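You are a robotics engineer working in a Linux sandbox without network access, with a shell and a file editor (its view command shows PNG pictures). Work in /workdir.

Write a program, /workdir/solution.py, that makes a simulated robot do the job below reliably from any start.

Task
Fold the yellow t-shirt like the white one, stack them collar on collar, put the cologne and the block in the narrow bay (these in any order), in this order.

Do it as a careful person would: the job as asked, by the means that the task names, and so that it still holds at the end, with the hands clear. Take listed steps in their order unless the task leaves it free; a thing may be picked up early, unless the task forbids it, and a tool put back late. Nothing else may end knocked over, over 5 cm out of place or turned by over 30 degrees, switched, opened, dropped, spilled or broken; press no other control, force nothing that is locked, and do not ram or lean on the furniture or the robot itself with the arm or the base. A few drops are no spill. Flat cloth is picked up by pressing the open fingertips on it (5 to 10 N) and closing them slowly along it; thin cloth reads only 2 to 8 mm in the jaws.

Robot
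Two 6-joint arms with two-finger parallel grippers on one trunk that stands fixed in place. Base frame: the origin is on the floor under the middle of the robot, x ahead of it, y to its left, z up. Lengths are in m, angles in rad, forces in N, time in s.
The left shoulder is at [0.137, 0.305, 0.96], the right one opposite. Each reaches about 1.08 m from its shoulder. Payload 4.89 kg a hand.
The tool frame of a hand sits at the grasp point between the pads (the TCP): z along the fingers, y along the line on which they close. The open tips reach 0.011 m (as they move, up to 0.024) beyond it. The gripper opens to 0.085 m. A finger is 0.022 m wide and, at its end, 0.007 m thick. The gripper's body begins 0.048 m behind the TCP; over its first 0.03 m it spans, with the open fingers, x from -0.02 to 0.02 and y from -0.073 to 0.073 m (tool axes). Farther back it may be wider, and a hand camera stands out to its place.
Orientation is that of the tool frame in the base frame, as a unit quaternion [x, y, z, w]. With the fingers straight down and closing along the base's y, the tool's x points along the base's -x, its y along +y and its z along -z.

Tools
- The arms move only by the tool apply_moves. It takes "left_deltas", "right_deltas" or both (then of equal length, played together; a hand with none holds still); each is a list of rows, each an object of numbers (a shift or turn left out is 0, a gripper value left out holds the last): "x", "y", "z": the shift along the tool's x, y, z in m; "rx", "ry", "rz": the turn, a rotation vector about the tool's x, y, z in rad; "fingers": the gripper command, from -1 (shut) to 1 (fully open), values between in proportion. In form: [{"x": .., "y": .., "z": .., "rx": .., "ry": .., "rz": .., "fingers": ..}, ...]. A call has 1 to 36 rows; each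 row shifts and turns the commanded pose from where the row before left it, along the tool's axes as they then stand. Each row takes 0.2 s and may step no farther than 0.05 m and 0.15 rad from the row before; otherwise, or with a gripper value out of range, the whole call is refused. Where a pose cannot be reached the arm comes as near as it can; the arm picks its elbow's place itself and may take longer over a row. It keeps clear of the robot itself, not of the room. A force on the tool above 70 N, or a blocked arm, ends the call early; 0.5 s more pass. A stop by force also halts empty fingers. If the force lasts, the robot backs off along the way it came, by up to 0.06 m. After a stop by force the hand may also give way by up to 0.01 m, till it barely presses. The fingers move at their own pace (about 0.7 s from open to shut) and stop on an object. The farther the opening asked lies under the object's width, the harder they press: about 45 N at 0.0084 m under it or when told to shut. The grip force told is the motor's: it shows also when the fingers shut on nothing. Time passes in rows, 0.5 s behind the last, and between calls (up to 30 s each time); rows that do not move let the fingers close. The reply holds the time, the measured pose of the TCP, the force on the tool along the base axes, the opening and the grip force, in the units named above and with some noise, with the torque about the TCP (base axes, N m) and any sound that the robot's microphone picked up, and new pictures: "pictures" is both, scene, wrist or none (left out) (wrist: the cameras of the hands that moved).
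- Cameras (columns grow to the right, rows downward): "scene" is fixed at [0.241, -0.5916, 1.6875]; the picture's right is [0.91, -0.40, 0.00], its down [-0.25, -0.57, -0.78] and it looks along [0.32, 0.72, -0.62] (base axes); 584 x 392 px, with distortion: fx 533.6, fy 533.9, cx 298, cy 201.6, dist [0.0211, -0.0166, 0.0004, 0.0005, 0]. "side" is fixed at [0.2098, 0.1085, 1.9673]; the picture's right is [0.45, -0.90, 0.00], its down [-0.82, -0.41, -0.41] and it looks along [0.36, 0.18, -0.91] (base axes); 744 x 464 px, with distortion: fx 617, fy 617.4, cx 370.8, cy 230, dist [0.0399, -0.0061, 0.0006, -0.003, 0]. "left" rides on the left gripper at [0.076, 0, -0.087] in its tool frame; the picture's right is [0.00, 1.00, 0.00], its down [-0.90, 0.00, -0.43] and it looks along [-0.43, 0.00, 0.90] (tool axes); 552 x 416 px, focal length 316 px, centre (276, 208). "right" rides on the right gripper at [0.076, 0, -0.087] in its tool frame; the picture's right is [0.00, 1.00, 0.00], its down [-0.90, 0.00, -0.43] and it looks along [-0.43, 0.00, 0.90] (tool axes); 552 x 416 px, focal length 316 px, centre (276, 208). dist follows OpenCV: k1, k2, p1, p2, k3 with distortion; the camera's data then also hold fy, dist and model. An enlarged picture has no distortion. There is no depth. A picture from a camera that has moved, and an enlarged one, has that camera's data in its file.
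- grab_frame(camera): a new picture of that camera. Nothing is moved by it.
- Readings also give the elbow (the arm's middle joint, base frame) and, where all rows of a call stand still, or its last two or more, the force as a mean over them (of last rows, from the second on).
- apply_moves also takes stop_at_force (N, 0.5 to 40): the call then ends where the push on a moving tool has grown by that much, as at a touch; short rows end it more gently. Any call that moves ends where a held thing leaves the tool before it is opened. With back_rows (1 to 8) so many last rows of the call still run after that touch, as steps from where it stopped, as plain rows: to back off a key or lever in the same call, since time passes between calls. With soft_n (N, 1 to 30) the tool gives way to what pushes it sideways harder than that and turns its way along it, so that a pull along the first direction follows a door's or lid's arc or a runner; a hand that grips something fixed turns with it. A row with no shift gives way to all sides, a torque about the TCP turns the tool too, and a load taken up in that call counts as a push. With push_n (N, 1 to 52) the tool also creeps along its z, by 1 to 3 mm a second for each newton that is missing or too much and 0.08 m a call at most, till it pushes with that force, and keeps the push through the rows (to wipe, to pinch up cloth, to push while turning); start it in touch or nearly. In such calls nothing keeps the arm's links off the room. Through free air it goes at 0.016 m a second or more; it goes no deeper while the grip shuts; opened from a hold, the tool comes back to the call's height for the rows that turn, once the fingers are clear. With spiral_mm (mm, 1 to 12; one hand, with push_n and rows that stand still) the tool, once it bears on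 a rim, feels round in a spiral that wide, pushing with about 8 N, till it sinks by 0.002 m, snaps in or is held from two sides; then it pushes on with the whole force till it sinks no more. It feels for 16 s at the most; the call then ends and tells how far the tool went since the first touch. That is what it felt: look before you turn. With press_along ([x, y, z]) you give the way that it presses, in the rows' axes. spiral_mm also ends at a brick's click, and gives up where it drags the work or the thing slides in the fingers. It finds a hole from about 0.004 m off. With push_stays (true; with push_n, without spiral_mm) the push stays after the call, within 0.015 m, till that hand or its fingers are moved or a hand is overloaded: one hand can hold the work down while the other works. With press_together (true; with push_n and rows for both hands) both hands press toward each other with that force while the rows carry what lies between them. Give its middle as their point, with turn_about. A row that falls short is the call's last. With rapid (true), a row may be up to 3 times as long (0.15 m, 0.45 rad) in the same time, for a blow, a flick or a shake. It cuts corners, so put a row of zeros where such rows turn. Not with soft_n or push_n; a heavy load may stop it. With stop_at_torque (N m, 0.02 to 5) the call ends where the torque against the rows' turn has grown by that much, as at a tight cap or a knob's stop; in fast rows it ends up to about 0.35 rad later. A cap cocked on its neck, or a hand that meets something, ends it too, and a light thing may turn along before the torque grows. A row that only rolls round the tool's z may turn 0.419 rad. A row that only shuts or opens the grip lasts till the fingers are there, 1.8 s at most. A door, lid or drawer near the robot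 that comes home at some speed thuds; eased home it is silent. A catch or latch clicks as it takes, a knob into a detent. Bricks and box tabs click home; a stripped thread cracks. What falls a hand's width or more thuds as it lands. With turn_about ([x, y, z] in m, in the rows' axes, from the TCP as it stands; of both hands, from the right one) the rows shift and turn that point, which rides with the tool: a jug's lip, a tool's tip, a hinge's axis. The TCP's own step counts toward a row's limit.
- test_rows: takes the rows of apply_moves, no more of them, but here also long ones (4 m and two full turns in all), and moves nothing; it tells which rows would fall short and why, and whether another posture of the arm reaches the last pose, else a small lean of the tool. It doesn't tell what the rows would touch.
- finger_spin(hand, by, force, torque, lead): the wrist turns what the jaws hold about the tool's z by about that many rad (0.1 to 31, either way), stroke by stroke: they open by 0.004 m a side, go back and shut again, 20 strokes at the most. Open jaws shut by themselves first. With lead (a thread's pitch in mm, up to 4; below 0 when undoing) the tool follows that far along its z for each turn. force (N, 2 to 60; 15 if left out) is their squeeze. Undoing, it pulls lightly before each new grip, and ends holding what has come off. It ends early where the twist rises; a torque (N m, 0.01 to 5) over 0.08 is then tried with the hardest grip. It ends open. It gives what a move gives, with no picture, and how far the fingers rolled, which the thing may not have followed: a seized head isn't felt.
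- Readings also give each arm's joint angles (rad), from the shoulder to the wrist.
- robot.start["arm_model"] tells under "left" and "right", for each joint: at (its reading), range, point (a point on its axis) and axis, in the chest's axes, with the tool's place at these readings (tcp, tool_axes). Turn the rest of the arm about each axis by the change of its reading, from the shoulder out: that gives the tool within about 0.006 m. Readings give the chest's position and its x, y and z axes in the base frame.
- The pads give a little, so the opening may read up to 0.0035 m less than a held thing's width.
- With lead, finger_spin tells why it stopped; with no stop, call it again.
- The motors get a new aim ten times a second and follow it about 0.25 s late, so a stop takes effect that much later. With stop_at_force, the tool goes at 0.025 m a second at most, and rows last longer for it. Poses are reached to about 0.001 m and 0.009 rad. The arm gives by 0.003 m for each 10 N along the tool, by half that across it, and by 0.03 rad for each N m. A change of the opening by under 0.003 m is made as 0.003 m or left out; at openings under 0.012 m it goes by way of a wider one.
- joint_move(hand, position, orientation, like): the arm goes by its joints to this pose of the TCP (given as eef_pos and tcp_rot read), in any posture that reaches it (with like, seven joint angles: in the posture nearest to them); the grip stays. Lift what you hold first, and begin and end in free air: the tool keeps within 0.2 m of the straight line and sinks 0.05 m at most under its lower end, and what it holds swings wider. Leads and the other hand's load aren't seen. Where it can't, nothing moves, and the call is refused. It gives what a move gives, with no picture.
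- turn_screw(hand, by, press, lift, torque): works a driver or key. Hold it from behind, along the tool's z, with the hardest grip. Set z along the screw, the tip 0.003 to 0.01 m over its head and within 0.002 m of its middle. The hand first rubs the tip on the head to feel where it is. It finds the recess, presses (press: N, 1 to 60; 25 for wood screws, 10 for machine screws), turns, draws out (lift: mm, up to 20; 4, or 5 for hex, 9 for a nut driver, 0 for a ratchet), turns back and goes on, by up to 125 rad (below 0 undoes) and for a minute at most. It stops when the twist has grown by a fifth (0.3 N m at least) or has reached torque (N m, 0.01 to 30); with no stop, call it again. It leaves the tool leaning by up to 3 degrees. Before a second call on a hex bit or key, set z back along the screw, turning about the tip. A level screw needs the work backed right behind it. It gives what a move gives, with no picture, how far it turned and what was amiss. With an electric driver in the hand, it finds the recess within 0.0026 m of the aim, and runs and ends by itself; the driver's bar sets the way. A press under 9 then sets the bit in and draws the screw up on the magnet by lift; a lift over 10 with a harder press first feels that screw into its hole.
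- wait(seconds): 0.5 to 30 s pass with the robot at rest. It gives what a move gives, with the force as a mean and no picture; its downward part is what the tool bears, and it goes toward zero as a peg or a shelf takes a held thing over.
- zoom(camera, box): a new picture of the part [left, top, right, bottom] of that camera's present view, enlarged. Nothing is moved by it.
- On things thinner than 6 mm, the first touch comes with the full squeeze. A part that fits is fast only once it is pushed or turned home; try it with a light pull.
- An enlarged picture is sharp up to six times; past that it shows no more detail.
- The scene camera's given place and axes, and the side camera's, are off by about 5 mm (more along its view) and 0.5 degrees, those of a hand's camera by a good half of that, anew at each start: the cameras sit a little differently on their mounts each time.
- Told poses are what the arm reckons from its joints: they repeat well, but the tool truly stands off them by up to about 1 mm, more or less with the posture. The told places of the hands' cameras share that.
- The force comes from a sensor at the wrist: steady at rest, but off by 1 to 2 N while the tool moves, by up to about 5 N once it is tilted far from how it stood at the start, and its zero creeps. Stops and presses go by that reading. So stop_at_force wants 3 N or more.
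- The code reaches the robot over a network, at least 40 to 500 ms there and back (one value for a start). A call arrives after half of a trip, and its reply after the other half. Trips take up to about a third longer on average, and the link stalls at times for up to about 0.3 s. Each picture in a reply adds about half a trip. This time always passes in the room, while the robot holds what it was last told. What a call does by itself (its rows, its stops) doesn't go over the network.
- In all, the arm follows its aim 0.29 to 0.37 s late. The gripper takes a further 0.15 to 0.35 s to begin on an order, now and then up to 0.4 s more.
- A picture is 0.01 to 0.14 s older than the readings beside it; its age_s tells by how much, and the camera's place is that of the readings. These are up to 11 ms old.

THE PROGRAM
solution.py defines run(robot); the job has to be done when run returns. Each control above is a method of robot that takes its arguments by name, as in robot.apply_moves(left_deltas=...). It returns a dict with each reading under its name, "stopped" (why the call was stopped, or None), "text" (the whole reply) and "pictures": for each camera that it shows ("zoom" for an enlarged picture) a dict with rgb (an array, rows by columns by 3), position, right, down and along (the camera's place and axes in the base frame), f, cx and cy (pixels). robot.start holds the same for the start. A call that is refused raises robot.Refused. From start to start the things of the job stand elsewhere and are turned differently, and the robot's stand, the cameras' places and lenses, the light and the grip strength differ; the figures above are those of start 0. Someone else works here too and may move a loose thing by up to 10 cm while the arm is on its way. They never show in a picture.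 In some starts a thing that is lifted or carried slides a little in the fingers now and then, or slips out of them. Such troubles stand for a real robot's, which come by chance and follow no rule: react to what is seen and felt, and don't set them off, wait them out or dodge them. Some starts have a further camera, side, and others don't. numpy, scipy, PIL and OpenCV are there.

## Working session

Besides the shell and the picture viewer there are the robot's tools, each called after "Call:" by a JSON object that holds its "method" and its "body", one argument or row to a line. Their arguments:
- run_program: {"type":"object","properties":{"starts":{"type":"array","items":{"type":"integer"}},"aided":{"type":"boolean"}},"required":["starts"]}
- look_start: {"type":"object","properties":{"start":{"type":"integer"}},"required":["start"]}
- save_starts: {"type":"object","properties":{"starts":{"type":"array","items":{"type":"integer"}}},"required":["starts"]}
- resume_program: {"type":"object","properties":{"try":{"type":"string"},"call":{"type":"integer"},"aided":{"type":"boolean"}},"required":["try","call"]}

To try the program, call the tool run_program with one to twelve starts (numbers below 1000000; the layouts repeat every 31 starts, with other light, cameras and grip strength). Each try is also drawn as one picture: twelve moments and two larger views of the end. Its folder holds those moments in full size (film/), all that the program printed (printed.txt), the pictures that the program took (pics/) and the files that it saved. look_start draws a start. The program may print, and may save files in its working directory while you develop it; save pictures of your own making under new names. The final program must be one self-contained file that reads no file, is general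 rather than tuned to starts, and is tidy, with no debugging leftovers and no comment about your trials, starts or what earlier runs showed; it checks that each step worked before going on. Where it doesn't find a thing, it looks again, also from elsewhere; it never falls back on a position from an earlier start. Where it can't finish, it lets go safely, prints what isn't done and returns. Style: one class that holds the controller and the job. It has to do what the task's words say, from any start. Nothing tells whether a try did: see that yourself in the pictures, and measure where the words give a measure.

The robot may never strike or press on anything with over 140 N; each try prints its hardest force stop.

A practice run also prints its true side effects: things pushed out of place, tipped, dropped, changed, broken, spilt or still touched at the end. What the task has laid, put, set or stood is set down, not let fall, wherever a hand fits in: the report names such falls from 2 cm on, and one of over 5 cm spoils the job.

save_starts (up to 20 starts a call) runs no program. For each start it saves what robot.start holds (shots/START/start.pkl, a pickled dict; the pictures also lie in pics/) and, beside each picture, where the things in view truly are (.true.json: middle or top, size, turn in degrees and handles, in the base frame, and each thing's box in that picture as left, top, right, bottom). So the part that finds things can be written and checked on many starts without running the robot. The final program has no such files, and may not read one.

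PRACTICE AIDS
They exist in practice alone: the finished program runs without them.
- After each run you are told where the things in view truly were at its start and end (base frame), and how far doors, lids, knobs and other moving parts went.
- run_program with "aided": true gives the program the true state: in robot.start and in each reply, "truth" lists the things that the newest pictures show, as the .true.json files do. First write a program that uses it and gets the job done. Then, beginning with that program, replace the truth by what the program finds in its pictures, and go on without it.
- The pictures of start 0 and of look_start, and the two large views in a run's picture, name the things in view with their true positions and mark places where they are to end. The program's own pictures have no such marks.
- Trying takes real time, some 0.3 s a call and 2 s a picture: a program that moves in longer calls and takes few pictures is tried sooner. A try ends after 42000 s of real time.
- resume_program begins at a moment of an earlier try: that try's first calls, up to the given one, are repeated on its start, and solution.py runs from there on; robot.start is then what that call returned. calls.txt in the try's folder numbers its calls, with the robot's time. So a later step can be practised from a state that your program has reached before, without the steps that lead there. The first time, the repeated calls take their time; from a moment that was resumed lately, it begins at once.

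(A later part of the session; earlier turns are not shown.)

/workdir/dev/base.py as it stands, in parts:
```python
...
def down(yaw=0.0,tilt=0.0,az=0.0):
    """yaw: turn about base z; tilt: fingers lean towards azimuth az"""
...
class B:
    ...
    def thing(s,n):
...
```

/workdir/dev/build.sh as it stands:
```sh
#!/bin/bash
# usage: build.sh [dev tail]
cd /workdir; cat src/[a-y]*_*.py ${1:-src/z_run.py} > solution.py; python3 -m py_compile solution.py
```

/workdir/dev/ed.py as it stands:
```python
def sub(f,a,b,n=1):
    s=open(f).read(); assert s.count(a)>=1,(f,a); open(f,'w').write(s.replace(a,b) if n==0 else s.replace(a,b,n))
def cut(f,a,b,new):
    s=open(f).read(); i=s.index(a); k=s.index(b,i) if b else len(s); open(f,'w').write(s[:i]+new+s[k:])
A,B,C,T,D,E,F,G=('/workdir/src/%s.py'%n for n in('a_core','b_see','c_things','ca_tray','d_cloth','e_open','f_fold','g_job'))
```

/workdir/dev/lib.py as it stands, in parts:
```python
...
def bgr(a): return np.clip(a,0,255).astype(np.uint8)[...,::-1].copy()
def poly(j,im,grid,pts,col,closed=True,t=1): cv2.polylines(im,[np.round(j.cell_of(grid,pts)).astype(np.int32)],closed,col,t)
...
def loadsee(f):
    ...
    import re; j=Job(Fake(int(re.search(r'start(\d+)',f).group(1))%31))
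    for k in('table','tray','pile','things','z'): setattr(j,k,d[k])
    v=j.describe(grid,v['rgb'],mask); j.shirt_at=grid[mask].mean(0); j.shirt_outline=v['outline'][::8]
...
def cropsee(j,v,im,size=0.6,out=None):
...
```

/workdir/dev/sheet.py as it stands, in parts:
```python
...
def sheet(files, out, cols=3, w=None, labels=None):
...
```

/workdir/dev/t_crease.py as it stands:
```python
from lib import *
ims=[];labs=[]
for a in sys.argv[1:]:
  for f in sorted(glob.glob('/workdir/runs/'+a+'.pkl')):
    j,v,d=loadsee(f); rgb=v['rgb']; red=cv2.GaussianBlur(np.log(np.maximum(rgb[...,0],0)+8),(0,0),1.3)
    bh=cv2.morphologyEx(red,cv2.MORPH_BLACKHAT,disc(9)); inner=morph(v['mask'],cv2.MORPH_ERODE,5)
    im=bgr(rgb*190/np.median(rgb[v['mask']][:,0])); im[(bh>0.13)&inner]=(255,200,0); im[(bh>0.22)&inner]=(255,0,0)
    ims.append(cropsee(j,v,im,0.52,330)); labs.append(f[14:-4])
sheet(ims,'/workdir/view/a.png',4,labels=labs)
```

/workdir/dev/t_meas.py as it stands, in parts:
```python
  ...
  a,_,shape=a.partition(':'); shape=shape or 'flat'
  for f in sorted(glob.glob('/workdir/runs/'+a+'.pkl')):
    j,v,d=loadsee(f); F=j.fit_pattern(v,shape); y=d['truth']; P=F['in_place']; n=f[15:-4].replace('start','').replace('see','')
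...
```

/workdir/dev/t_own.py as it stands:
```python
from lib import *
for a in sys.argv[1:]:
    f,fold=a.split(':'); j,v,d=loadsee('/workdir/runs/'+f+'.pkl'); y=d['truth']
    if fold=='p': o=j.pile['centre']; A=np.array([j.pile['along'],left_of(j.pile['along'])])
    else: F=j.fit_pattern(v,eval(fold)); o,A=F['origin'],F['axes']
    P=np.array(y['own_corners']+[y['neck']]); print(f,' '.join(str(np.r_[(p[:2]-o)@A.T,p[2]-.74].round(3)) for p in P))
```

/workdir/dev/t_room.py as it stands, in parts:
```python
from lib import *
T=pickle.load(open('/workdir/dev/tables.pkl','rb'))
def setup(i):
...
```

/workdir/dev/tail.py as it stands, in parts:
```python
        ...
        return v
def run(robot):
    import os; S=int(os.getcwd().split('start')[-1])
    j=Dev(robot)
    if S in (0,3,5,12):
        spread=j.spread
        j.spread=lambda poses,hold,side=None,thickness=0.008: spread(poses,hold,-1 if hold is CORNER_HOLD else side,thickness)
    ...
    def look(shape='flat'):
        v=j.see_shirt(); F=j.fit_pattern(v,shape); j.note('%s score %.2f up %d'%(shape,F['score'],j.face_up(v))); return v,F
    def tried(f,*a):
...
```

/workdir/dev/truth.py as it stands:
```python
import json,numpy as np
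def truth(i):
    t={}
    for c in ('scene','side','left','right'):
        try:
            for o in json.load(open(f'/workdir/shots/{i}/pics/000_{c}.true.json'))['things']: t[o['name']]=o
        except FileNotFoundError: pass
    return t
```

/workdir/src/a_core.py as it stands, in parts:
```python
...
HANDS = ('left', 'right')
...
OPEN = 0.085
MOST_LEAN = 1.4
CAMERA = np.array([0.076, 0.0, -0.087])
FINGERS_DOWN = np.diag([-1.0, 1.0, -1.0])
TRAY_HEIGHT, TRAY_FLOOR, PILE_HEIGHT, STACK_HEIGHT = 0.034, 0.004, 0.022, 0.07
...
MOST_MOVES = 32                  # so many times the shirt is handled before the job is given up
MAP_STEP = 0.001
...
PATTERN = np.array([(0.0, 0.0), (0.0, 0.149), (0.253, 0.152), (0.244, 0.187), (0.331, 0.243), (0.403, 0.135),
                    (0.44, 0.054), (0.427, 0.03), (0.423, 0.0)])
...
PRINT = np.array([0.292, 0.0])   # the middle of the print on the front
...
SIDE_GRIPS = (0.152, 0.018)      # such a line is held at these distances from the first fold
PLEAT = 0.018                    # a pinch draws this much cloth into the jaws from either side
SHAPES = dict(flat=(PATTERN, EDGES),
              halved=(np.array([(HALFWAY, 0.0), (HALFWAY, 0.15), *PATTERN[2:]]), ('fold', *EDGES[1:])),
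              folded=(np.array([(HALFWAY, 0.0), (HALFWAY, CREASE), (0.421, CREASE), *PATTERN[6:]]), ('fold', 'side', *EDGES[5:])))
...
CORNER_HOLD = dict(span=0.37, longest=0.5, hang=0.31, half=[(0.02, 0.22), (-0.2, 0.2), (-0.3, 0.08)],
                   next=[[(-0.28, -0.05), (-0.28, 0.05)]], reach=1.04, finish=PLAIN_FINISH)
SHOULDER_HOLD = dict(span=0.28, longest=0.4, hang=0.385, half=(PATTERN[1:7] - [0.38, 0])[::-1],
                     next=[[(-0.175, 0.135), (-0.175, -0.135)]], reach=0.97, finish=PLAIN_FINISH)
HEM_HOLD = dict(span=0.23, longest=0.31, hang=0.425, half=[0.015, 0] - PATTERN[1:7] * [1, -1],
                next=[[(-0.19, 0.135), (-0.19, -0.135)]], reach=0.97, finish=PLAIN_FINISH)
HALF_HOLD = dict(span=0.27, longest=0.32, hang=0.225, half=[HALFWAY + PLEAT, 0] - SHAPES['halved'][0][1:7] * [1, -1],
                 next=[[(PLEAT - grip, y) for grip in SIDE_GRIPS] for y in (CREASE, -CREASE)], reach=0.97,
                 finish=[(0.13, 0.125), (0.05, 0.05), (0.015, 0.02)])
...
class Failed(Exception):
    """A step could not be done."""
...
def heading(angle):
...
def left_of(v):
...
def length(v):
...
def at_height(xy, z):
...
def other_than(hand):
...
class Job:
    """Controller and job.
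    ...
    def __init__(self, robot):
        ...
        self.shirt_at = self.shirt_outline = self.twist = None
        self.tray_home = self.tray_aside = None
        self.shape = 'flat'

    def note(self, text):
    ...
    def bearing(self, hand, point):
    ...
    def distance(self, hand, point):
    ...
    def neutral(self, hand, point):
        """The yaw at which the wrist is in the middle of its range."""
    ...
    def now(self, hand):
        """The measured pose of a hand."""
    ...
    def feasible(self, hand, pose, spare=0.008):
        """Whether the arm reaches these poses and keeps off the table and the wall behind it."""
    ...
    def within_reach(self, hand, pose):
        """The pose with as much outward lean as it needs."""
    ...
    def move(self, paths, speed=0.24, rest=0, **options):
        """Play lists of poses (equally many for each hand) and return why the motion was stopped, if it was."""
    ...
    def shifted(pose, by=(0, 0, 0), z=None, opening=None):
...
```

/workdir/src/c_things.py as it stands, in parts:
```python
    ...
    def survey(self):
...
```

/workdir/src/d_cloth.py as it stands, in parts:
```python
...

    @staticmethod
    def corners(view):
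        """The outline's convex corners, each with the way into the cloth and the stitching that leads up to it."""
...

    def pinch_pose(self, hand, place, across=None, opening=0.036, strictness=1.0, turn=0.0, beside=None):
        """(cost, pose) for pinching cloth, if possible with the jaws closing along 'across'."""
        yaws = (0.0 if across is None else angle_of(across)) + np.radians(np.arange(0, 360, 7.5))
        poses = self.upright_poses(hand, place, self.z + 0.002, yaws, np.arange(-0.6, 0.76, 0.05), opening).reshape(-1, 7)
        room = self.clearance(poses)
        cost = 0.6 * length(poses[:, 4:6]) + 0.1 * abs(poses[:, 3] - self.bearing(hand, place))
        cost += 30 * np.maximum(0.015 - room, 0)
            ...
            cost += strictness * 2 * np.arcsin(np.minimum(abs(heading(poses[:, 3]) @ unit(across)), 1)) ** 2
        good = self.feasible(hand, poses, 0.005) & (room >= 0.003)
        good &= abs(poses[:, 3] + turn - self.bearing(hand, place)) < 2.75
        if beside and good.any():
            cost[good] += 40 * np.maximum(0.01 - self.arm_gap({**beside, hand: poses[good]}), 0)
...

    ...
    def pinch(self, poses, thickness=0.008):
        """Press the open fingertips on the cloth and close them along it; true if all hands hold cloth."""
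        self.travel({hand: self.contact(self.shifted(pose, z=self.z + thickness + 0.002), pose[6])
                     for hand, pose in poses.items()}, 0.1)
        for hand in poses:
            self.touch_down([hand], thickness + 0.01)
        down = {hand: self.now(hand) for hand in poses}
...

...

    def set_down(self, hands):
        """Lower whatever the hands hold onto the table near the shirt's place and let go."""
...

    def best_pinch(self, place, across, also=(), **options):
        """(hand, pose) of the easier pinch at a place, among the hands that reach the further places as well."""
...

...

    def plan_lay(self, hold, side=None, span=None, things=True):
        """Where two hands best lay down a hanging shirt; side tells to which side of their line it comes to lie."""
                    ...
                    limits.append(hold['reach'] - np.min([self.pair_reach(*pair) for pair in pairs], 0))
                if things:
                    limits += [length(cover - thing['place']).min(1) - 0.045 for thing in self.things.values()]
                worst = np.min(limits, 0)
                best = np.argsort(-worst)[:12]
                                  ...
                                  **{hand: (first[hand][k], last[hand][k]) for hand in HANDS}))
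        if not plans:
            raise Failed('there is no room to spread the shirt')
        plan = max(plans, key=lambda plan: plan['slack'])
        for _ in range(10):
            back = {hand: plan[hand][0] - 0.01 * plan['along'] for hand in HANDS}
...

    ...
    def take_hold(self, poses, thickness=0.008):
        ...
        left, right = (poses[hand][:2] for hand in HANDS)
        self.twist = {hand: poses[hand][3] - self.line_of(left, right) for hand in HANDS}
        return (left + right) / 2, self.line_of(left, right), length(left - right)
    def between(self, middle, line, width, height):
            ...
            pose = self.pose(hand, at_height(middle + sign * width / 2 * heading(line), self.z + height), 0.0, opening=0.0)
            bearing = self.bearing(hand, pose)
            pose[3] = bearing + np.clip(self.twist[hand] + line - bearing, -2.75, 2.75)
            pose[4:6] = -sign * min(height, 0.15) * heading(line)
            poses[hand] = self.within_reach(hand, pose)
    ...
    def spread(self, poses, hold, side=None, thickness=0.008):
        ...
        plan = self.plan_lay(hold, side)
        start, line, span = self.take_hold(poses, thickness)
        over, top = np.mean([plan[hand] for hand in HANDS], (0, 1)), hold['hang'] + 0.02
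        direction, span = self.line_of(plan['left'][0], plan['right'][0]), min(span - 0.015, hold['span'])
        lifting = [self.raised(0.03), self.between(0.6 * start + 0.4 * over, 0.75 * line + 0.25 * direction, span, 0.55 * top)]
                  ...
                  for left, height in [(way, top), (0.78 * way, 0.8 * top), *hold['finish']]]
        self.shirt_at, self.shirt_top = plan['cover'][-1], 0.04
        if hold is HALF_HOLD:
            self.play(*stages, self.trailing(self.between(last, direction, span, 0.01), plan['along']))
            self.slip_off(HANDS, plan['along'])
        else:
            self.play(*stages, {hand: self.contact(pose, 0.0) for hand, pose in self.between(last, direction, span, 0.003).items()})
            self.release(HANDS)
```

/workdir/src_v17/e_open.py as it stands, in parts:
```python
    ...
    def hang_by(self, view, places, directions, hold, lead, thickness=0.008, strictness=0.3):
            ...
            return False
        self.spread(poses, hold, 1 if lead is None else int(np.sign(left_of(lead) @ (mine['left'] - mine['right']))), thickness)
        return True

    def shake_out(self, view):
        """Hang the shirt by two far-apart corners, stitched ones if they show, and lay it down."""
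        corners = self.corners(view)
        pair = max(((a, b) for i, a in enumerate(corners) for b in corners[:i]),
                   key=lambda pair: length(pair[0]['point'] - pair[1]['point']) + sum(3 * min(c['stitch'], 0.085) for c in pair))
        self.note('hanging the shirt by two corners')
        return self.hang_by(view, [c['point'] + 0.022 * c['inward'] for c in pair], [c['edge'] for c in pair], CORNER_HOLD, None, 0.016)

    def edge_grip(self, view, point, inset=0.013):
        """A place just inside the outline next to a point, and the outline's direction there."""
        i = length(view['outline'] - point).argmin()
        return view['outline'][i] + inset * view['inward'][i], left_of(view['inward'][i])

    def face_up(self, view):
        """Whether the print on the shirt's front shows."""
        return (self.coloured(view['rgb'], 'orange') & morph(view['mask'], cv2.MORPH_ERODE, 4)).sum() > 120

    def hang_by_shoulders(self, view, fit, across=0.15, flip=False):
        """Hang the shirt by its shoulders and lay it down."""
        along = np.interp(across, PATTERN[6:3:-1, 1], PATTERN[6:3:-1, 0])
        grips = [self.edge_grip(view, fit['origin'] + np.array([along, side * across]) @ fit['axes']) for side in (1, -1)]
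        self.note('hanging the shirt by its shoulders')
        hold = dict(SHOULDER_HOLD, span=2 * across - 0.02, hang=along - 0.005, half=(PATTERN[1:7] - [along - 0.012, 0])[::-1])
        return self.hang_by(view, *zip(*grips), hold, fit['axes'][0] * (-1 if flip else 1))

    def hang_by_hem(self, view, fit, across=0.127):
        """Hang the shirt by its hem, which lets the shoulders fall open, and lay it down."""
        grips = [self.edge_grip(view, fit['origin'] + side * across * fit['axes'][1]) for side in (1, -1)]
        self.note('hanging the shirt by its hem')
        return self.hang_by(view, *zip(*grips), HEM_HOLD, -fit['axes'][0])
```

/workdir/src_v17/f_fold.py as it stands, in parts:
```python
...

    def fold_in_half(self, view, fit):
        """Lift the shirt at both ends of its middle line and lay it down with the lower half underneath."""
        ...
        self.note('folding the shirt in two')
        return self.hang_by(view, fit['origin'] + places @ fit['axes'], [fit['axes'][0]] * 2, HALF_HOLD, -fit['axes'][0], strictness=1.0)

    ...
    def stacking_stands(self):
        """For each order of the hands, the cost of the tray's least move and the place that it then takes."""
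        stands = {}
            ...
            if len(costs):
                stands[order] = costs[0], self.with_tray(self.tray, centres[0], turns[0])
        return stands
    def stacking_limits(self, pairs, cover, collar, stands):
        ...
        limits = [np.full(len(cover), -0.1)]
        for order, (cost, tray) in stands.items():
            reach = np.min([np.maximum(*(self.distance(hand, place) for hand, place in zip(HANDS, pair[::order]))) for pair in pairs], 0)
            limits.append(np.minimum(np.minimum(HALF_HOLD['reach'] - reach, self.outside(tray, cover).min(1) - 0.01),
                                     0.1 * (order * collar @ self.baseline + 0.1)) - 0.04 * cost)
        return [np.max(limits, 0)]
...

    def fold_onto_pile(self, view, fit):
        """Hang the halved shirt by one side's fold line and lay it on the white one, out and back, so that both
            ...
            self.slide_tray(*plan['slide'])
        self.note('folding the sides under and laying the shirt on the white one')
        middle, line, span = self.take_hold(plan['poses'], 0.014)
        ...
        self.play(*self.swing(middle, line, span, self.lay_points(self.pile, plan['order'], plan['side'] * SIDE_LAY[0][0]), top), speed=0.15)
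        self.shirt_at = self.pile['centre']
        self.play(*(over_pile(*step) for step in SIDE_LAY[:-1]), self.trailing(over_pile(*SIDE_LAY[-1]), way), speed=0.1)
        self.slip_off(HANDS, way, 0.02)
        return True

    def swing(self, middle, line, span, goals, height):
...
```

```bash
cd /workdir/dev; cat > /tmp/p1.py <<'E'
import sys; sys.path.insert(0,'/workdir/dev')
from ed import *
sub(D,"def plan_lay(self, hold, side=None, span=None, things=True):","def plan_lay(self, hold, side=None, span=None):")
sub(D,"""                if things:
                    limits += [length(cover - thing['place']).min(1) - 0.045 for thing in self.things.values()]
""","""                limits += [length(cover - thing['place']).min(1) - 0.045 for thing in self.things.values()]
""")
sub(D,"turn=0.0, beside=None):","turn=0.0, beside=None, level=0.0):")
sub(D,"poses = self.upright_poses(hand, place, self.z + 0.002, yaws, np.arange(-0.6, 0.76, 0.05), opening).reshape(-1, 7)\n        room = self.clearance(poses)\n        cost = 0.6 * length(poses[:, 4:6]) + 0.1 * abs(poses[:, 3] - self.bearing(hand, place))",
      "poses = self.upright_poses(hand, place, self.z + level + 0.002, yaws, np.arange(-0.6, 0.76, 0.05), opening).reshape(-1, 7)\n        room, rolled = self.clearance(poses), poses[:, 3] - self.neutral(hand, place)\n        cost = 0.6 * length(poses[:, 4:6]) + 0.1 * abs(rolled)")
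sub(D,"""        good = self.feasible(hand, poses, 0.005) & (room >= 0.003)
        good &= abs(poses[:, 3] + turn - self.bearing(hand, place)) < 2.75
""","""        good = self.feasible(hand, poses, 0.005) & (room >= 0.003) & (abs(rolled + turn) < MOST_ROLL)
""")
sub(D,"""            bearing = self.bearing(hand, pose)
            pose[3] = bearing + np.clip(self.twist[hand] + line - bearing, -2.75, 2.75)
""","""            neutral = self.neutral(hand, pose)
            pose[3] = neutral + np.clip(self.twist[hand] + line - neutral, -MOST_ROLL, MOST_ROLL)
""")
sub(A,"MOST_LEAN = 1.4\n","MOST_LEAN, MOST_ROLL = 1.4, 2.75\n")
sub(D,"""        self.travel({hand: self.contact(self.shifted(pose, z=self.z + thickness + 0.002), pose[6])
                     for hand, pose in poses.items()}, 0.1)
        for hand in poses:
""","""        above = {hand: self.contact(self.shifted(pose, z=self.z + thickness + 0.002), pose[6]) for hand, pose in poses.items()}
        if not self.travel(above, max(0.1, thickness + 0.05)):
            return False
        for hand in poses:
""")
cut(D,"    def set_down(self, hands):","    def best_pinch(",'''    def put_down(self):
        """Lay down whatever the hands still hold of the shirt, and let go."""
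        holders = [hand for hand in HANDS if self.opening[hand] < 0.001 and self.holds_cloth(hand)]
        high = [hand for hand in holders if self.now(hand)[2] > self.z + 0.08]
        if len(high) == 2:
            self.move({hand: [self.within_reach(hand, self.shifted(self.now(hand), z=self.z + 0.07))] for hand in high}, speed=0.15)
        if len(high) == 1:
            self.release([other_than(high[0])])
            self.go_home([other_than(high[0])])
            self.trail_down(high[0])
        else:
            self.release(HANDS)

    def trail_down(self, hand):
        """Lift the shirt with one hand and lay it down drawn out, so that both hands reach its ends."""
        plan, start = self.plan_lay(CORNER_HOLD), self.shifted(self.now(hand), opening=0.0)
        last = plan[hand][1]
        line = np.linspace(plan[other_than(hand)][1], last, 8)
        first = line[(self.distance(hand, line) < 1.0).argmax()]
        way = [(start[:2], LONGEST + 0.06), (first, LONGEST + 0.06), (first, LONGEST - 0.08), (last, 0.08), (last, 0.03)]
        rolled = start[3] - self.neutral(hand, start)
        self.shirt_at, self.shape = (first + last) / 2, 'flat'
        self.move({hand: [self.within_reach(hand, self.pose(hand, at_height(place, self.z + height), self.neutral(hand, place) + rolled, opening=0.0))
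                          for place, height in way]}, speed=0.2)
        self.release([hand])

    def take_off_tray(self, view):
        """Lift the shirt out of the tray by one of its corners."""
        places = [corner['point'] + 0.03 * corner['inward'] for corner in self.corners(view)]
        place = max(places or [self.shirt_at], key=lambda place: self.within(self.pile, place)[0] - 3 * max(self.outside(self.pile, place), -0.01)
                    - max(self.distance(self.nearer_hand(place), place), 0.9) + 0.03 * np.random.rand())
        hand, pose = self.best_pinch(place, None, level=TRAY_HEIGHT + 0.006)
        self.note('taking the shirt off the white one again')
        self.go_home([other_than(hand)])
        if self.pinch({hand: pose}, STACK_HEIGHT + 0.015):
            self.trail_down(hand)
        else:
            self.release([hand])

''')
sub(D,"self.shirt_at, self.shirt_top = plan['cover'][-1], 0.04\n        if hold is HALF_HOLD:\n","self.shirt_at = plan['cover'][-1]\n        if hold is HALF_HOLD:\n")
sub(D,"            self.slip_off(HANDS, plan['along'])\n","            self.slip_off(HANDS, plan['along'])\n            self.shape = 'halved'\n")
sub(D,"        self.twist = {hand: poses[hand][3]","        self.shape = 'flat'\n        self.twist = {hand: poses[hand][3]")
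sub(A,"PLEAT = 0.018 ","LONGEST = 0.52                   # from a cuff to the far corner of the hem\nPLEAT = 0.018 ")
E
python3 /tmp/p1.py; cat t_room.py | head -40; grep -n "def \|^#" t_crease.py t_own.py; ls /workdir/runs | tail -30
```

```text
from lib import *
T=pickle.load(open('/workdir/dev/tables.pkl','rb'))
def setup(i):
    j=Job(Fake(i)); j.z=0.74; j.table=T[i]; t=truth(i); b=t['narrow bay']; d=heading(np.radians(b['yaw'])); c=np.array(b['top'][:2])
    j.tray=dict(centre=c+0.14*d,along=d,size=np.array([0.362,0.246])); j.pile=dict(centre=c+0.177*d,along=d,size=np.array([0.229,0.189]))
    j.bay=dict(centre=c,along=left_of(d),size=np.array([0.24,0.076])); return j,t
if __name__=='__main__':
  ims=[]
  for i in range(31):
    j,t=setup(i)
    uv=np.stack(np.meshgrid(np.arange(0.2,1.2,0.015),np.arange(-0.1,0.62,0.015)),-1).reshape(-1,2); M=j.table['corner']+uv@j.table['axes']
    g=j.grid([0.8,0],1.8,0.007); im=np.zeros(g.shape[:2]+(3,),np.uint8); poly(j,im,g,tablepts(j.table),(200,200,200)); poly(j,im,g,boxpts(j.tray),(200,200,0))
    out=[]
    for name,sep,trav,foot,col in(('hem',0.27,0.33,[(0.01,.15),(-.22,.15),(-.23,.2),(-.32,.24),(-.38,.07)],(0,255,255)),('slv',0.42,0.28,[(0.01,.23),(-.08,.2),(-.33,.15)],(0,100,255))):
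        F=np.array(foot+[(a,-b) for a,b in foot[::-1]]); Fd=np.concatenate([np.linspace(a,b,4) for a,b in zip(F,np.roll(F,-1,0))])
        res=[]
        for th in np.radians(np.arange(-180,180,10)):
            d=heading(th); A=np.array([d,left_of(d)]); P=M[:,None]+Fd@A
            room=np.minimum(j.table_margin(P).min(1),j.outside(j.tray,P).min(1)-0.01)
            for s in(1,-1):
                r=np.max([j.distance(h,M+k*s*sep/2*A[1]-b*d) for h,k in(('left',1),('right',-1)) for b in(0,trav)],0)
                far=np.minimum(j.distance('left',P),j.distance('right',P)).max(1)
                sl=np.minimum(np.minimum(room,1.04-r),1.04-far); k=sl.argmax(); res.append((sl[k],s,th,M[k],A))
        for s in(1,-1):
            b=max([r for r in res if r[1]==s],key=lambda r:r[0]); out.append('%s%+d %.3f@%4.0f'%(name,s,b[0],np.degrees(wrap(b[2]-angle_of(j.table['axes'][0])))))
            if s==1: poly(j,im,g,b[3]+F@b[4],col)
    print(i,' | '.join(out)); ims.append(im[:,30:220])
  sheet(ims,'/workdir/view/a.png',11)
014_start1
014_start12
014_start16
014_start19
014_start2
014_start20
014_start29
014_start4
014_start5
014_start6
014_start9
015_start0
015_start1
015_start15
015_start16
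015_start20
015_start29
015_start3
015_start4
015_start5
015_start6
015_start7
015_start8
016_start6
017_start0
017_start1
017_start2
017_start3
017_start4
017_start6
```

```bash
cd /workdir/dev; grep -n "^HALFWAY\|^SIDE_GRIPS" ../src_v17/a_core.py; python3 t_end.py 400 3 017_start6/see06 017_start2/see08 017_start4/see09; cat ../runs/017_start2/log.txt | tail -22
```

```text
24:HALFWAY = 0.205                  # the shirt is folded in two this far from the hem,
26:SIDE_GRIPS = (0.178, 0.018)      # such a line is held at these distances from the first fold
017_start6/see06 eye [-0.108  0.053] u [-0.003  0.016] v [-0.001 -0.007] [0.219 0.18 ] top 0.807
017_start2/see08 eye [-0.089  0.044] u [-0.006  0.023] v [-0.007 -0.014] [0.216 0.179] top 0.801
017_start4/see09 eye [-0.168  0.068] u [-0.051  0.007] v [-0.016 -0.021] [0.218 0.179] top 0.821
  191| 633   pinch l z6 t0.5 w4 F1 r z2 t0.0 w3 F2
  198| 699 the shirt hangs 0.26 m wide
  213| 776   see05 area 0.1172 (0.78, 0.766) call 72
  213| 776 flat score 0.33 up 1
  213| 776 hanging the shirt by its shoulders
  232| 900   pinch l z7 t0.6 w4 F3 r z2 t0.0 w4 F3
  238| 946 the shirt hangs 0.24 m wide
  254|1028   see06 area 0.1270 (0.84, 0.768) call 86
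  254|1028 flat score 0.43 up 1
  254|1028 folding the shirt in two
  275|1207   pinch l z2 t0.0 w3 F3 r z3 t0.0 w4 F3
  280|1258 the shirt hangs 0.29 m wide
  292|1324   see07 area 0.0737 (0.49, 0.772) call 97
  292|1324 halved score 0.48 up 1
  298|1328 sliding the tray
  323|1346 folding the sides under and laying the shirt on the white one
  339|1483   pinch l z5 t0.1 w2 F2 r z5 t0.0 w6 F5
  371|1760   see08 area 0.0409 (0.25, 0.801) call 130
  371|1760 folded score 0.67 up 1
  375|1763 sliding the tray
  423|1833 carry cologne True
  450|1866 carry block True
```

View /workdir/view/a.png

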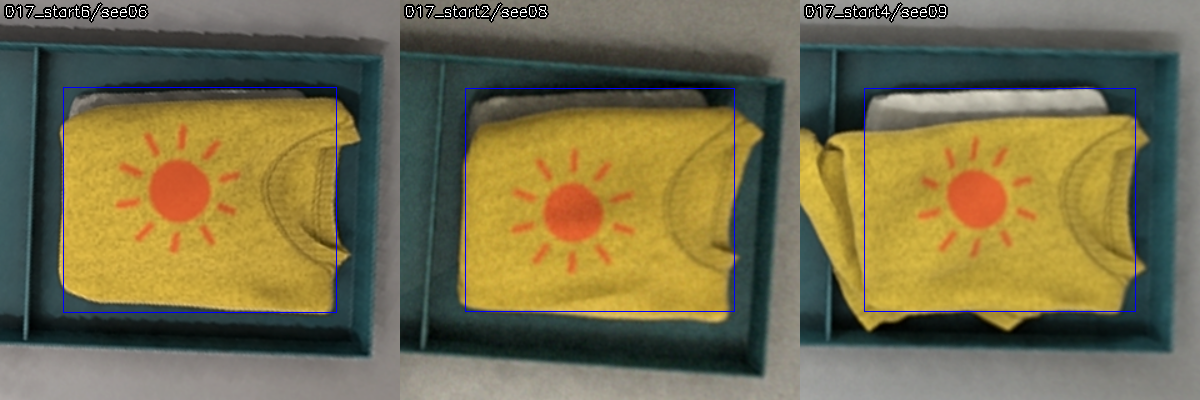

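```bash
cd /workdir/dev; cat > /tmp/p2.py <<'E'
import sys; sys.path.insert(0,'/workdir/dev')
from ed import *
cut(D,"    def take_off_tray(self, view):","    def best_pinch(",'''    def take_off_tray(self, view):
        """Lift the shirt out of the tray by a place near its rim, well away from the tray's walls."""
        places = view['grid'][::8, ::8][view['beyond'][::8, ::8] < -0.018]
        places = places[(self.outside(self.pile, places) < -0.02) | (self.outside(self.tray, places) > 0.035)]
        if not len(places):
            raise Failed('the shirt lies across the tray and cannot be taken')
        reach = np.min([self.distance(hand, places) for hand in HANDS], 0)
        place = places[((places - self.shirt_at) @ heading(2.4 * self.moves) - 3 * np.maximum(reach - 0.92, 0)).argmax()]
        hand, pose = self.best_pinch(place, None, level=TRAY_HEIGHT + 0.006)
        self.note('taking the shirt out of the tray again')
        self.go_home([other_than(hand)])
        if self.pinch({hand: pose}, STACK_HEIGHT + 0.015):
            self.trail_down(hand)
        else:
            self.release([hand])

''')
sub(D,"        self.shape = 'flat'\n        self.twist =","        self.twist =")
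sub(D,"        start, line, span = self.take_hold(poses, thickness)\n","        start, line, span = self.take_hold(poses, thickness)\n        self.shape = 'flat'\n")
sub(A,"        self.shape = 'flat'\n","        self.shape, self.holds, self.moves = 'flat', [], 0\n")
cut(E,"    def shake_out(self, view):",None,'''    def shake_out(self, view):
        """Hang the shirt by two far-apart corners, stitched ones if they show, and lay it down."""
        corners = self.corners(view)
        if len(corners) < 2:
            self.drag(view['outline'][0] + 0.022 * view['inward'][0], view['outline'][0] - 0.1 * view['inward'][0], 0.03)
            return False
        missed = 0.012 * np.sin(2.4 * self.moves * np.arange(1, len(corners) + 1)) * ('corners' in self.holds[-1:])
        pair = [corners[i] for i in max(itertools.combinations(range(len(corners)), 2), key=lambda pair: length(
            corners[pair[0]]['point'] - corners[pair[1]]['point']) + sum(3 * (min(corners[i]['stitch'], 0.085) + missed[i]) for i in pair))]
        places = [corner['point'] + 0.022 * corner['inward'] for corner in pair]
        flip = not (view['face_up'] and view['mask'].sum() * MAP_STEP ** 2 > 0.06)
        self.note('hanging the shirt by two corners')
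        return self.hang_by(view, places, [corner['edge'] for corner in pair], CORNER_HOLD,
                            (np.mean(places, 0) - self.shirt_at) * (-1 if flip else 1), 0.016)

    def edge_grip(self, view, point, inset=0.013):
        """A place just inside the outline next to a point, and the outline's direction there."""
        i = length(view['outline'] - point).argmin()
        return view['outline'][i] + inset * view['inward'][i], left_of(view['inward'][i])

    def shoulder_grip(self, view, fit, side):
        """A place on a shoulder, as far out as the cloth lies smooth, and the edge's direction there."""
        creases, options = view['grid'][view['shade'] > 0.22], []
        for across in np.linspace(0.15, 0.09, 5):
            point = fit['origin'] + [np.interp(across, PATTERN[6:3:-1, 1], PATTERN[6:3:-1, 0]), side * across] @ fit['axes']
            place, edge = self.edge_grip(view, point)
            rough = min((length(creases - place) < 0.025).sum(), 150)
            options.append((rough / 3000 + 0.4 * (0.15 - across) + 0.5 * length(place - point), place, edge))
        return min(options, key=lambda option: option[0])[1:]

    def hang_by_shoulders(self, view, fit):
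        """Hang the shirt by its shoulders and lay it down on its back."""
        places, edges = zip(*(self.shoulder_grip(view, fit, side) for side in (1, -1)))
        span = length(places[0] - places[1])
        along = np.interp(span / 2, PATTERN[6:3:-1, 1], PATTERN[6:3:-1, 0])
        hold = dict(SHOULDER_HOLD, span=span - 0.005, hang=along - 0.005, half=(PATTERN[1:7] - [along - 0.012, 0])[::-1])
        self.note('hanging the shirt by its shoulders')
        return self.hang_by(view, places, edges, hold, fit['axes'][0] * (1 if view['face_up'] else -1))

    def hang_by_hem(self, view, fit):
        """Hang the shirt by its hem, which lets the shoulders fall open, and lay it down on its back."""
        places, edges = zip(*(self.edge_grip(view, fit['origin'] + across * fit['axes'][1]) for across in (0.127, -0.127)))
        self.note('hanging the shirt by its hem')
        return self.hang_by(view, places, edges, HEM_HOLD, fit['axes'][0] * (-1 if view['face_up'] else 1))

    def flat_flaw(self, view, fit):
        """The worst fault of the spread shirt, as a multiple of what may be left when it is folded."""
        if view['print'] is None or fit['score'] < 0.33:
            return np.inf
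        return max(self.shortfall(view, fit, 'collar', 'shoulder') / 0.028, self.shortfall(view, fit, 'side') / 0.012,
                   self.shortfall(view, fit, 'hem') / 0.024, self.creased(view, fit, (0.19, 0.355), 0.09) / 3.0,
                   self.creased(view, fit, (0.03, 0.2), 0.13, 0.22) / 7.5)

    def open_further(self, view, fit):
        """Hang the shirt by shoulders and hem in turn where these lie in place, else by two corners."""
        usable = dict(shoulders=self.shortfall(view, fit, 'collar', 'shoulder') < 0.07,
                      hem=min(fit['in_place']['hem', side] for side in (1, -1)) >= 0.6)
        choices = ('hem', 'shoulders') if view['face_up'] and self.holds[-1:] == ['shoulders'] else ('shoulders', 'hem')
        hold = next((hold for hold in choices if fit['score'] > 0.25 and usable[hold] and self.holds[-2:] != [hold] * 2), 'corners')
        try:
            done = (self.shake_out(view) if hold == 'corners' else
                    self.hang_by_hem(view, fit) if hold == 'hem' else self.hang_by_shoulders(view, fit))
        except Slipped:
            self.holds.append(hold)
            raise
        self.holds += [hold] * done
''')
sub(E,"1 if lead is None else int(np.sign(left_of(lead) @ (mine['left'] - mine['right'])))","1 if left_of(lead) @ (mine['left'] - mine['right']) > 0 else -1")
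cut(F,"    @staticmethod\n    def in_shirt","    def fold_in_half","")
sub(F,"        return self.hang_by(view, fit['origin'] + places","        self.hang_by(view, fit['origin'] + places")
sub(F,"    @staticmethod\n    def lay_points",'''    def halved_flaw(self, view, fit):
        """The worst fault of the halved shirt, as a multiple of what may be left when it is stacked."""
        if view['print'] is None or fit['score'] < 0.3:
            return np.inf
        along, across = self.in_shirt(fit, view['outline']).T
        fold = along[(along < 0.3) & (abs(across) < 0.11)]
        return max(abs(np.ptp(along[abs(across) < 0.11]) - self.pile['size'][0] - 0.006) / 0.025, np.ptp(fold) / 0.025,
                   self.shortfall(view, fit, 'collar', 'shoulder') / 0.03, self.creased(view, fit, (0.25, 0.355), 0.085) / 4.0)

    @staticmethod
    def lay_points''')
sub(F,'''        """For each order of the hands, the cost of the tray's least move and the place that it then takes."""''','''        """For each order of the hands, the place that the tray takes by its least move, with that move's cost and turn."""''')
sub(F,"stands[order] = costs[0], self.with_tray(self.tray, centres[0], turns[0])","stands[order] = dict(self.with_tray(self.tray, centres[0], turns[0]), cost=costs[0], turn=turns[0])")
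sub(F,"for order, (cost, tray) in stands.items():","for order, tray in stands.items():")
sub(F,"- 0.04 * cost)","- 0.04 * tray['cost'])")
sub(F,'''        if not plans:
            raise Failed('the tray cannot be brought within reach of both hands')
        return min(plans, key=lambda plan: plan['cost'])
''','''        return min(plans, key=lambda plan: plan['cost'], default=None)

    def stack(self, view, fit):
        """Take the next step toward stacking the halved shirt: clear the way, place shirt and tray, or lay it on."""
        self.find_tray(self.tray['centre'])
        plan = self.plan_stack(fit)
        with self.without_things():
            free = self.plan_stack(fit)
        if free is None:
            self.shake_out(view)
        elif plan is None or plan['cost'] > free['cost'] + 3:
            stand = free['slide'] or (self.tray['centre'], 0.0)
            self.park_things([(self.swept_by_tray(*stand), 0.07), (self.shirt_outline[::4], 0.0)])
        elif plan['poses'] is None:
            self.bring_within_reach(view, plan['places'], 0.96)
        elif plan['slide']:
            self.slide_tray(self.with_tray(self.tray, *plan['slide']), plan['slide'][1])
        else:
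            self.fold_onto_pile(plan)
''')
cut(F,"    def fold_onto_pile(self, view, fit):","        self.note('folding the sides",'''    def fold_onto_pile(self, plan):
        """Hang the halved shirt by one side's fold line and lay it on the white one, out and back, so that both
        sides end underneath."""
''')
sub(F,"        self.shirt_at = self.pile['centre']\n","        self.shirt_at, self.shape = self.pile['centre'], 'folded'\n")
sub(F,"        self.slip_off(HANDS, way, 0.02)\n        return True\n","        self.slip_off(HANDS, way, 0.02)\n")
open(F,'a').write('''
    def stack_flaw(self, view):
        """The worst fault of the shirt on the pile, as a multiple of what a neat stack may have."""
        if view['print'] is None:
            return np.inf
        places, half = self.within(self.pile, view['outline']), self.pile['size'] / 2
        low, high = places.min(0), places.max(0)
        middle, sun = (low + high) / 2, self.within(self.pile, view['print'])
        jutting = []
        for k, sign in itertools.product((0, 1), (1, -1)):
            out = sign * (places[:, k] - middle[k])
            rim = out[(out > 0) & (abs(places[:, 1 - k] - middle[1 - k]) < 0.75 * half[1 - k])]
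            jutting.append(out.max() - np.percentile(rim, 60) - 0.012 * (k == 0 and sign == 1))
        fit = dict(origin=view['print'] - PRINT[0] * self.pile['along'], axes=np.array([self.pile['along'], left_of(self.pile['along'])]))
        return max(abs(np.array([high - half, low + half])).max() / 0.02, abs(high - low - 2 * half).max() / 0.02, max(jutting) / 0.014,
                   abs(sun[1] - middle[1]) / 0.02, abs(high[0] - sun[0] - PATTERN[:, 0].max() + PRINT[0]) / 0.022,
                   self.creased(view, fit, (0.25, 0.355), 0.06) / 3.0)
''')
open(G,'w').write('''
    # ---------------------------------------------------------------- the job

    def in_tray(self, view):
        """Whether part of the shirt lies in the tray."""
        return (self.outside(self.tray, view['grid'][view['mask']]) < -0.01).mean() > 0.12

    def handle_shirt(self, view):
        """Do whatever brings the shirt, as it lies now, one step nearer to the stack."""
        patience = 1 + 0.15 * max(len(self.holds) - 3, 0)
        if self.shape == 'halved':
            fit = self.fit_pattern(view, 'halved')
            if self.halved_flaw(view, fit) <= 1 + 0.5 * self.moves / MOST_MOVES:
                return self.stack(view, fit)
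            self.holds = []
            return self.shake_out(view)
        fit = self.fit_pattern(view)
        if self.flat_flaw(view, fit) <= patience:
            return self.fold_in_half(view, fit)
        return self.open_further(view, fit)

    def fold_and_stack(self):
        """Work on the shirt until it lies neatly on the white one; true if it does."""
        self.see_shirt()
        self.make_room()
        self.clear_work_area()
        for self.moves in range(MOST_MOVES + 1):
            view = self.see_shirt()
            try:
                if self.in_tray(view) or self.shape == 'folded':
                    self.find_tray(self.tray['centre'], covered=True)
                    flaw = self.stack_flaw(view) if self.shape == 'folded' else np.inf
                    if flaw <= 1 or self.moves > MOST_MOVES - (4 if flaw > 1.3 else 12):
                        return flaw <= 1.25
                    self.take_off_tray(view)
                    self.holds = []
                elif self.moves == MOST_MOVES:
                    break
                elif self.notice_things(view['picture']):
                    self.clear_work_area()
                elif self.shape == 'flat' and not self.holds and self.tray_in_the_way():
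                    self.return_tray(self.tray_aside, False)
                    self.holds = ['tray']
                else:
                    self.handle_shirt(view)
            except Slipped:
                self.note('the hold on the shirt was lost')
                self.put_down()
        return False

    def tray_in_the_way(self):
        return length(self.tray['centre'] - self.tray_aside['centre']) > 0.04

    def run(self):
        """Do the job step by step and tell what is left undone."""
        steps = ['fold the yellow t-shirt and stack it on the white one', 'leave the tray in its place',
                 'put the cologne into the bay', 'put the block into the bay']
        done = []
        try:
            self.survey()
            done.append(self.fold_and_stack())
            done.append(self.return_tray(self.tray_home, self.outside(self.tray, self.shirt_at) < 0))
            for name in ('cologne', 'block'):
                done.append(self.put_in_bay(name))
        except (Failed, self.robot.Refused) as problem:
            self.note('stopping: %s' % problem)
            with contextlib.suppress(Failed, self.robot.Refused):
                self.put_down()
        with contextlib.suppress(self.robot.Refused):
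            self.go_home(HANDS)
        left = [step for step, finished in itertools.zip_longest(steps, done) if not finished]
        self.note('not done: ' + '; '.join(left) if left else 'the job is done')
''')
open('/workdir/src/z_run.py','w').write('''

def run(robot):
    Job(robot).run()
''')
E
python3 /tmp/p2.py; cd /workdir; dev/build.sh && python3 -c "import solution"; ls runs/01[5-7]*/ -d; for r in runs/015_* runs/016_* runs/017_*; do echo $r $(grep -B1 "halved" $r/log.txt | grep -o "see[0-9]*"); done
```

```text
runs/015_start0/
runs/015_start1/
runs/015_start15/
runs/015_start16/
runs/015_start20/
runs/015_start29/
runs/015_start3/
runs/015_start4/
runs/015_start5/
runs/015_start6/
runs/015_start7/
runs/015_start8/
runs/016_start6/
runs/017_start0/
runs/017_start1/
runs/017_start2/
runs/017_start3/
runs/017_start4/
runs/017_start6/
runs/015_start0
runs/015_start1
runs/015_start15
runs/015_start16
runs/015_start20
runs/015_start29
runs/015_start3
runs/015_start4
runs/015_start5
runs/015_start6
runs/015_start7
runs/015_start8
runs/016_start6
runs/017_start0 see10
runs/017_start1 see06 see07
runs/017_start2 see07
runs/017_start3 see06
runs/017_start4 see08
runs/017_start6 see05
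```

```bash
cd /workdir/dev; cat > /tmp/p3.py <<'E'
import sys; sys.path.insert(0,'/workdir/dev')
from ed import *
sub(G,"""                elif self.shape == 'flat' and not self.holds and self.tray_in_the_way():
                    self.return_tray(self.tray_aside, False)
                    self.holds = ['tray']
""","""                elif self.shape == 'flat' and self.tray_drawn:
                    self.tray_drawn = False
                    self.return_tray(self.tray_aside, False)
""")
cut(G,"    def tray_in_the_way","    def run(self)","")
sub(F,"            self.slide_tray(self.with_tray(self.tray, *plan['slide']), plan['slide'][1])","            self.tray_drawn = True\n            self.slide_tray(self.with_tray(self.tray, *plan['slide']), plan['slide'][1])")
sub(A,"        self.tray_home = self.tray_aside = None\n","        self.tray_home, self.tray_aside, self.tray_drawn = None, None, False\n")
sub('/workdir/dev/lib.py',"for k in('table','tray','pile','things','z'): setattr(j,k,d[k])","for k in('table','tray','pile','things','z','bay'): setattr(j,k,d.get(k))\n    for t in j.things.values(): t.setdefault('lying',False)")
# flaws come as named parts
sub(E,"""            return np.inf
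        return max(self.shortfall(view, fit, 'collar', 'shoulder') / 0.028, self.shortfall(view, fit, 'side') / 0.012,
                   self.shortfall(view, fit, 'hem') / 0.024, self.creased(view, fit, (0.19, 0.355), 0.09) / 3.0,
                   self.creased(view, fit, (0.03, 0.2), 0.13, 0.22) / 7.5)""","""            return np.inf
        return self.worst(top=self.shortfall(view, fit, 'collar', 'shoulder') / 0.028, sides=self.shortfall(view, fit, 'side') / 0.012,
                          hem=self.shortfall(view, fit, 'hem') / 0.024, chest=self.creased(view, fit, (0.19, 0.355), 0.09) / 3.0,
                          waist=self.creased(view, fit, (0.03, 0.2), 0.13, 0.22) / 7.5)""")
sub(E,"    def flat_flaw(self","""    def worst(self, **faults):
        name = max(faults, key=faults.get)
        self.note('the shirt is %s; its worst fault (%s) is %.1f times the allowance' % (self.shape, name, faults[name]))
        return faults[name]

    def flat_flaw(self""")
cut(F,"        return max(abs(np.ptp(along","    @staticmethod\n    def lay_points","""        return self.worst(length=abs(np.ptp(along[abs(across) < 0.11]) - self.pile['size'][0] - 0.006) / 0.025, fold=np.ptp(fold) / 0.025,
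                          top=self.shortfall(view, fit, 'collar', 'shoulder') / 0.03,
                          chest=self.creased(view, fit, (0.25, 0.355), 0.085) / 4.0)

""")
cut(F,"        return max(abs(np.array([high",None,"""        return self.worst(edges=abs(np.array([high - half, low + half])).max() / 0.02, size=abs(high - low - 2 * half).max() / 0.02,
                          jutting=max(jutting) / 0.014, middle=abs(sun[1] - middle[1]) / 0.02,
                          collar=abs(high[0] - sun[0] - PATTERN[:, 0].max() + PRINT[0]) / 0.022,
                          chest=self.creased(view, fit, (0.25, 0.355), 0.06) / 3.0)
""")
E
python3 /tmp/p3.py; cat > t_flaw.py <<'E'
from lib import *
# usage: t_flaw.py px cols run/seeNN[:shape]...
ims=[];labs=[]
def worst(s,**f): print('    ',' '.join('%s %.2f'%kv for kv in f.items())); return max(f.values())
Job.worst=worst
for a in sys.argv[3:]:
  a,_,shape=a.partition(':')
  for f in sorted(glob.glob('/workdir/runs/'+a+'.pkl')):
    j,v,d=loadsee(f); sh=shape or d.get('shape','flat'); n=f[15:-4].replace('start','').replace('see',''); F=j.fit_pattern(v,sh)
    print(n,sh,'score %.2f'%F['score'],'area %.3f'%(v['mask'].sum()*1e-6),'P' if v['print'] is not None else 'u' if v['face_up'] else '-',end='')
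    r=j.stack_flaw(v) if sh=='folded' else j.halved_flaw(v,F) if sh=='halved' else j.flat_flaw(v,F)
    if r==np.inf: print()
    im=bgr(v['rgb']*190/np.median(v['rgb'][v['mask']][:,0])); h=SHAPES[sh][0]
    if sh=='folded': poly(j,im,v['grid'],j.corners_of(j.pile),(255,0,0),True,1)
    else: poly(j,im,v['grid'],F['origin']+np.vstack([h,h[::-1]*[1,-1]])@F['axes'],(255,0,0),True,1)
    ims.append(cropsee(j,v,im,0.36 if sh=='folded' else 0.6,int(sys.argv[1]))); labs.append(n+' %.1f'%r)
sheet(ims,'/workdir/view/a.png',int(sys.argv[2]),labels=labs)
E
python3 t_flaw.py 330 4 017_start0/see10:halved 017_start1/see0[67]:halved 017_start2/see07:halved 017_start3/see06:halved 017_start4/see08:halved 017_start6/see05:halved 017_start6/see06:folded 017_start2/see08:folded 017_start4/see09:folded
```

```text
17_0/10 halved score 0.23 area 0.081 P
17_1/06 halved score 0.56 area 0.076 P     length 0.63 fold 0.11 top 0.16 chest 0.00
17_1/07 halved score 0.19 area 0.038 u
17_2/07 halved score 0.61 area 0.074 P     length 0.23 fold 0.24 top 0.42 chest 0.00
17_3/06 halved score 0.43 area 0.083 P     length 1.36 fold 1.09 top 0.32 chest 0.00
17_4/08 halved score 0.61 area 0.081 P     length 0.66 fold 0.14 top 0.21 chest 0.00
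17_6/05 halved score 0.57 area 0.080 P     length 0.59 fold 0.08 top 0.01 chest 0.00
17_6/06 folded score 0.71 area 0.042 P     edges 1.73 size 1.85 jutting 0.30 middle 0.62 collar 0.22 chest 0.00
17_2/08 folded score 0.75 area 0.041 P     edges 1.89 size 2.18 jutting 0.76 middle 0.03 collar 0.61 chest 0.00
17_4/09 folded score 0.50 area 0.046 P     edges 4.13 size 5.60 jutting 2.44 middle 1.00 collar 0.14 chest 0.00
```

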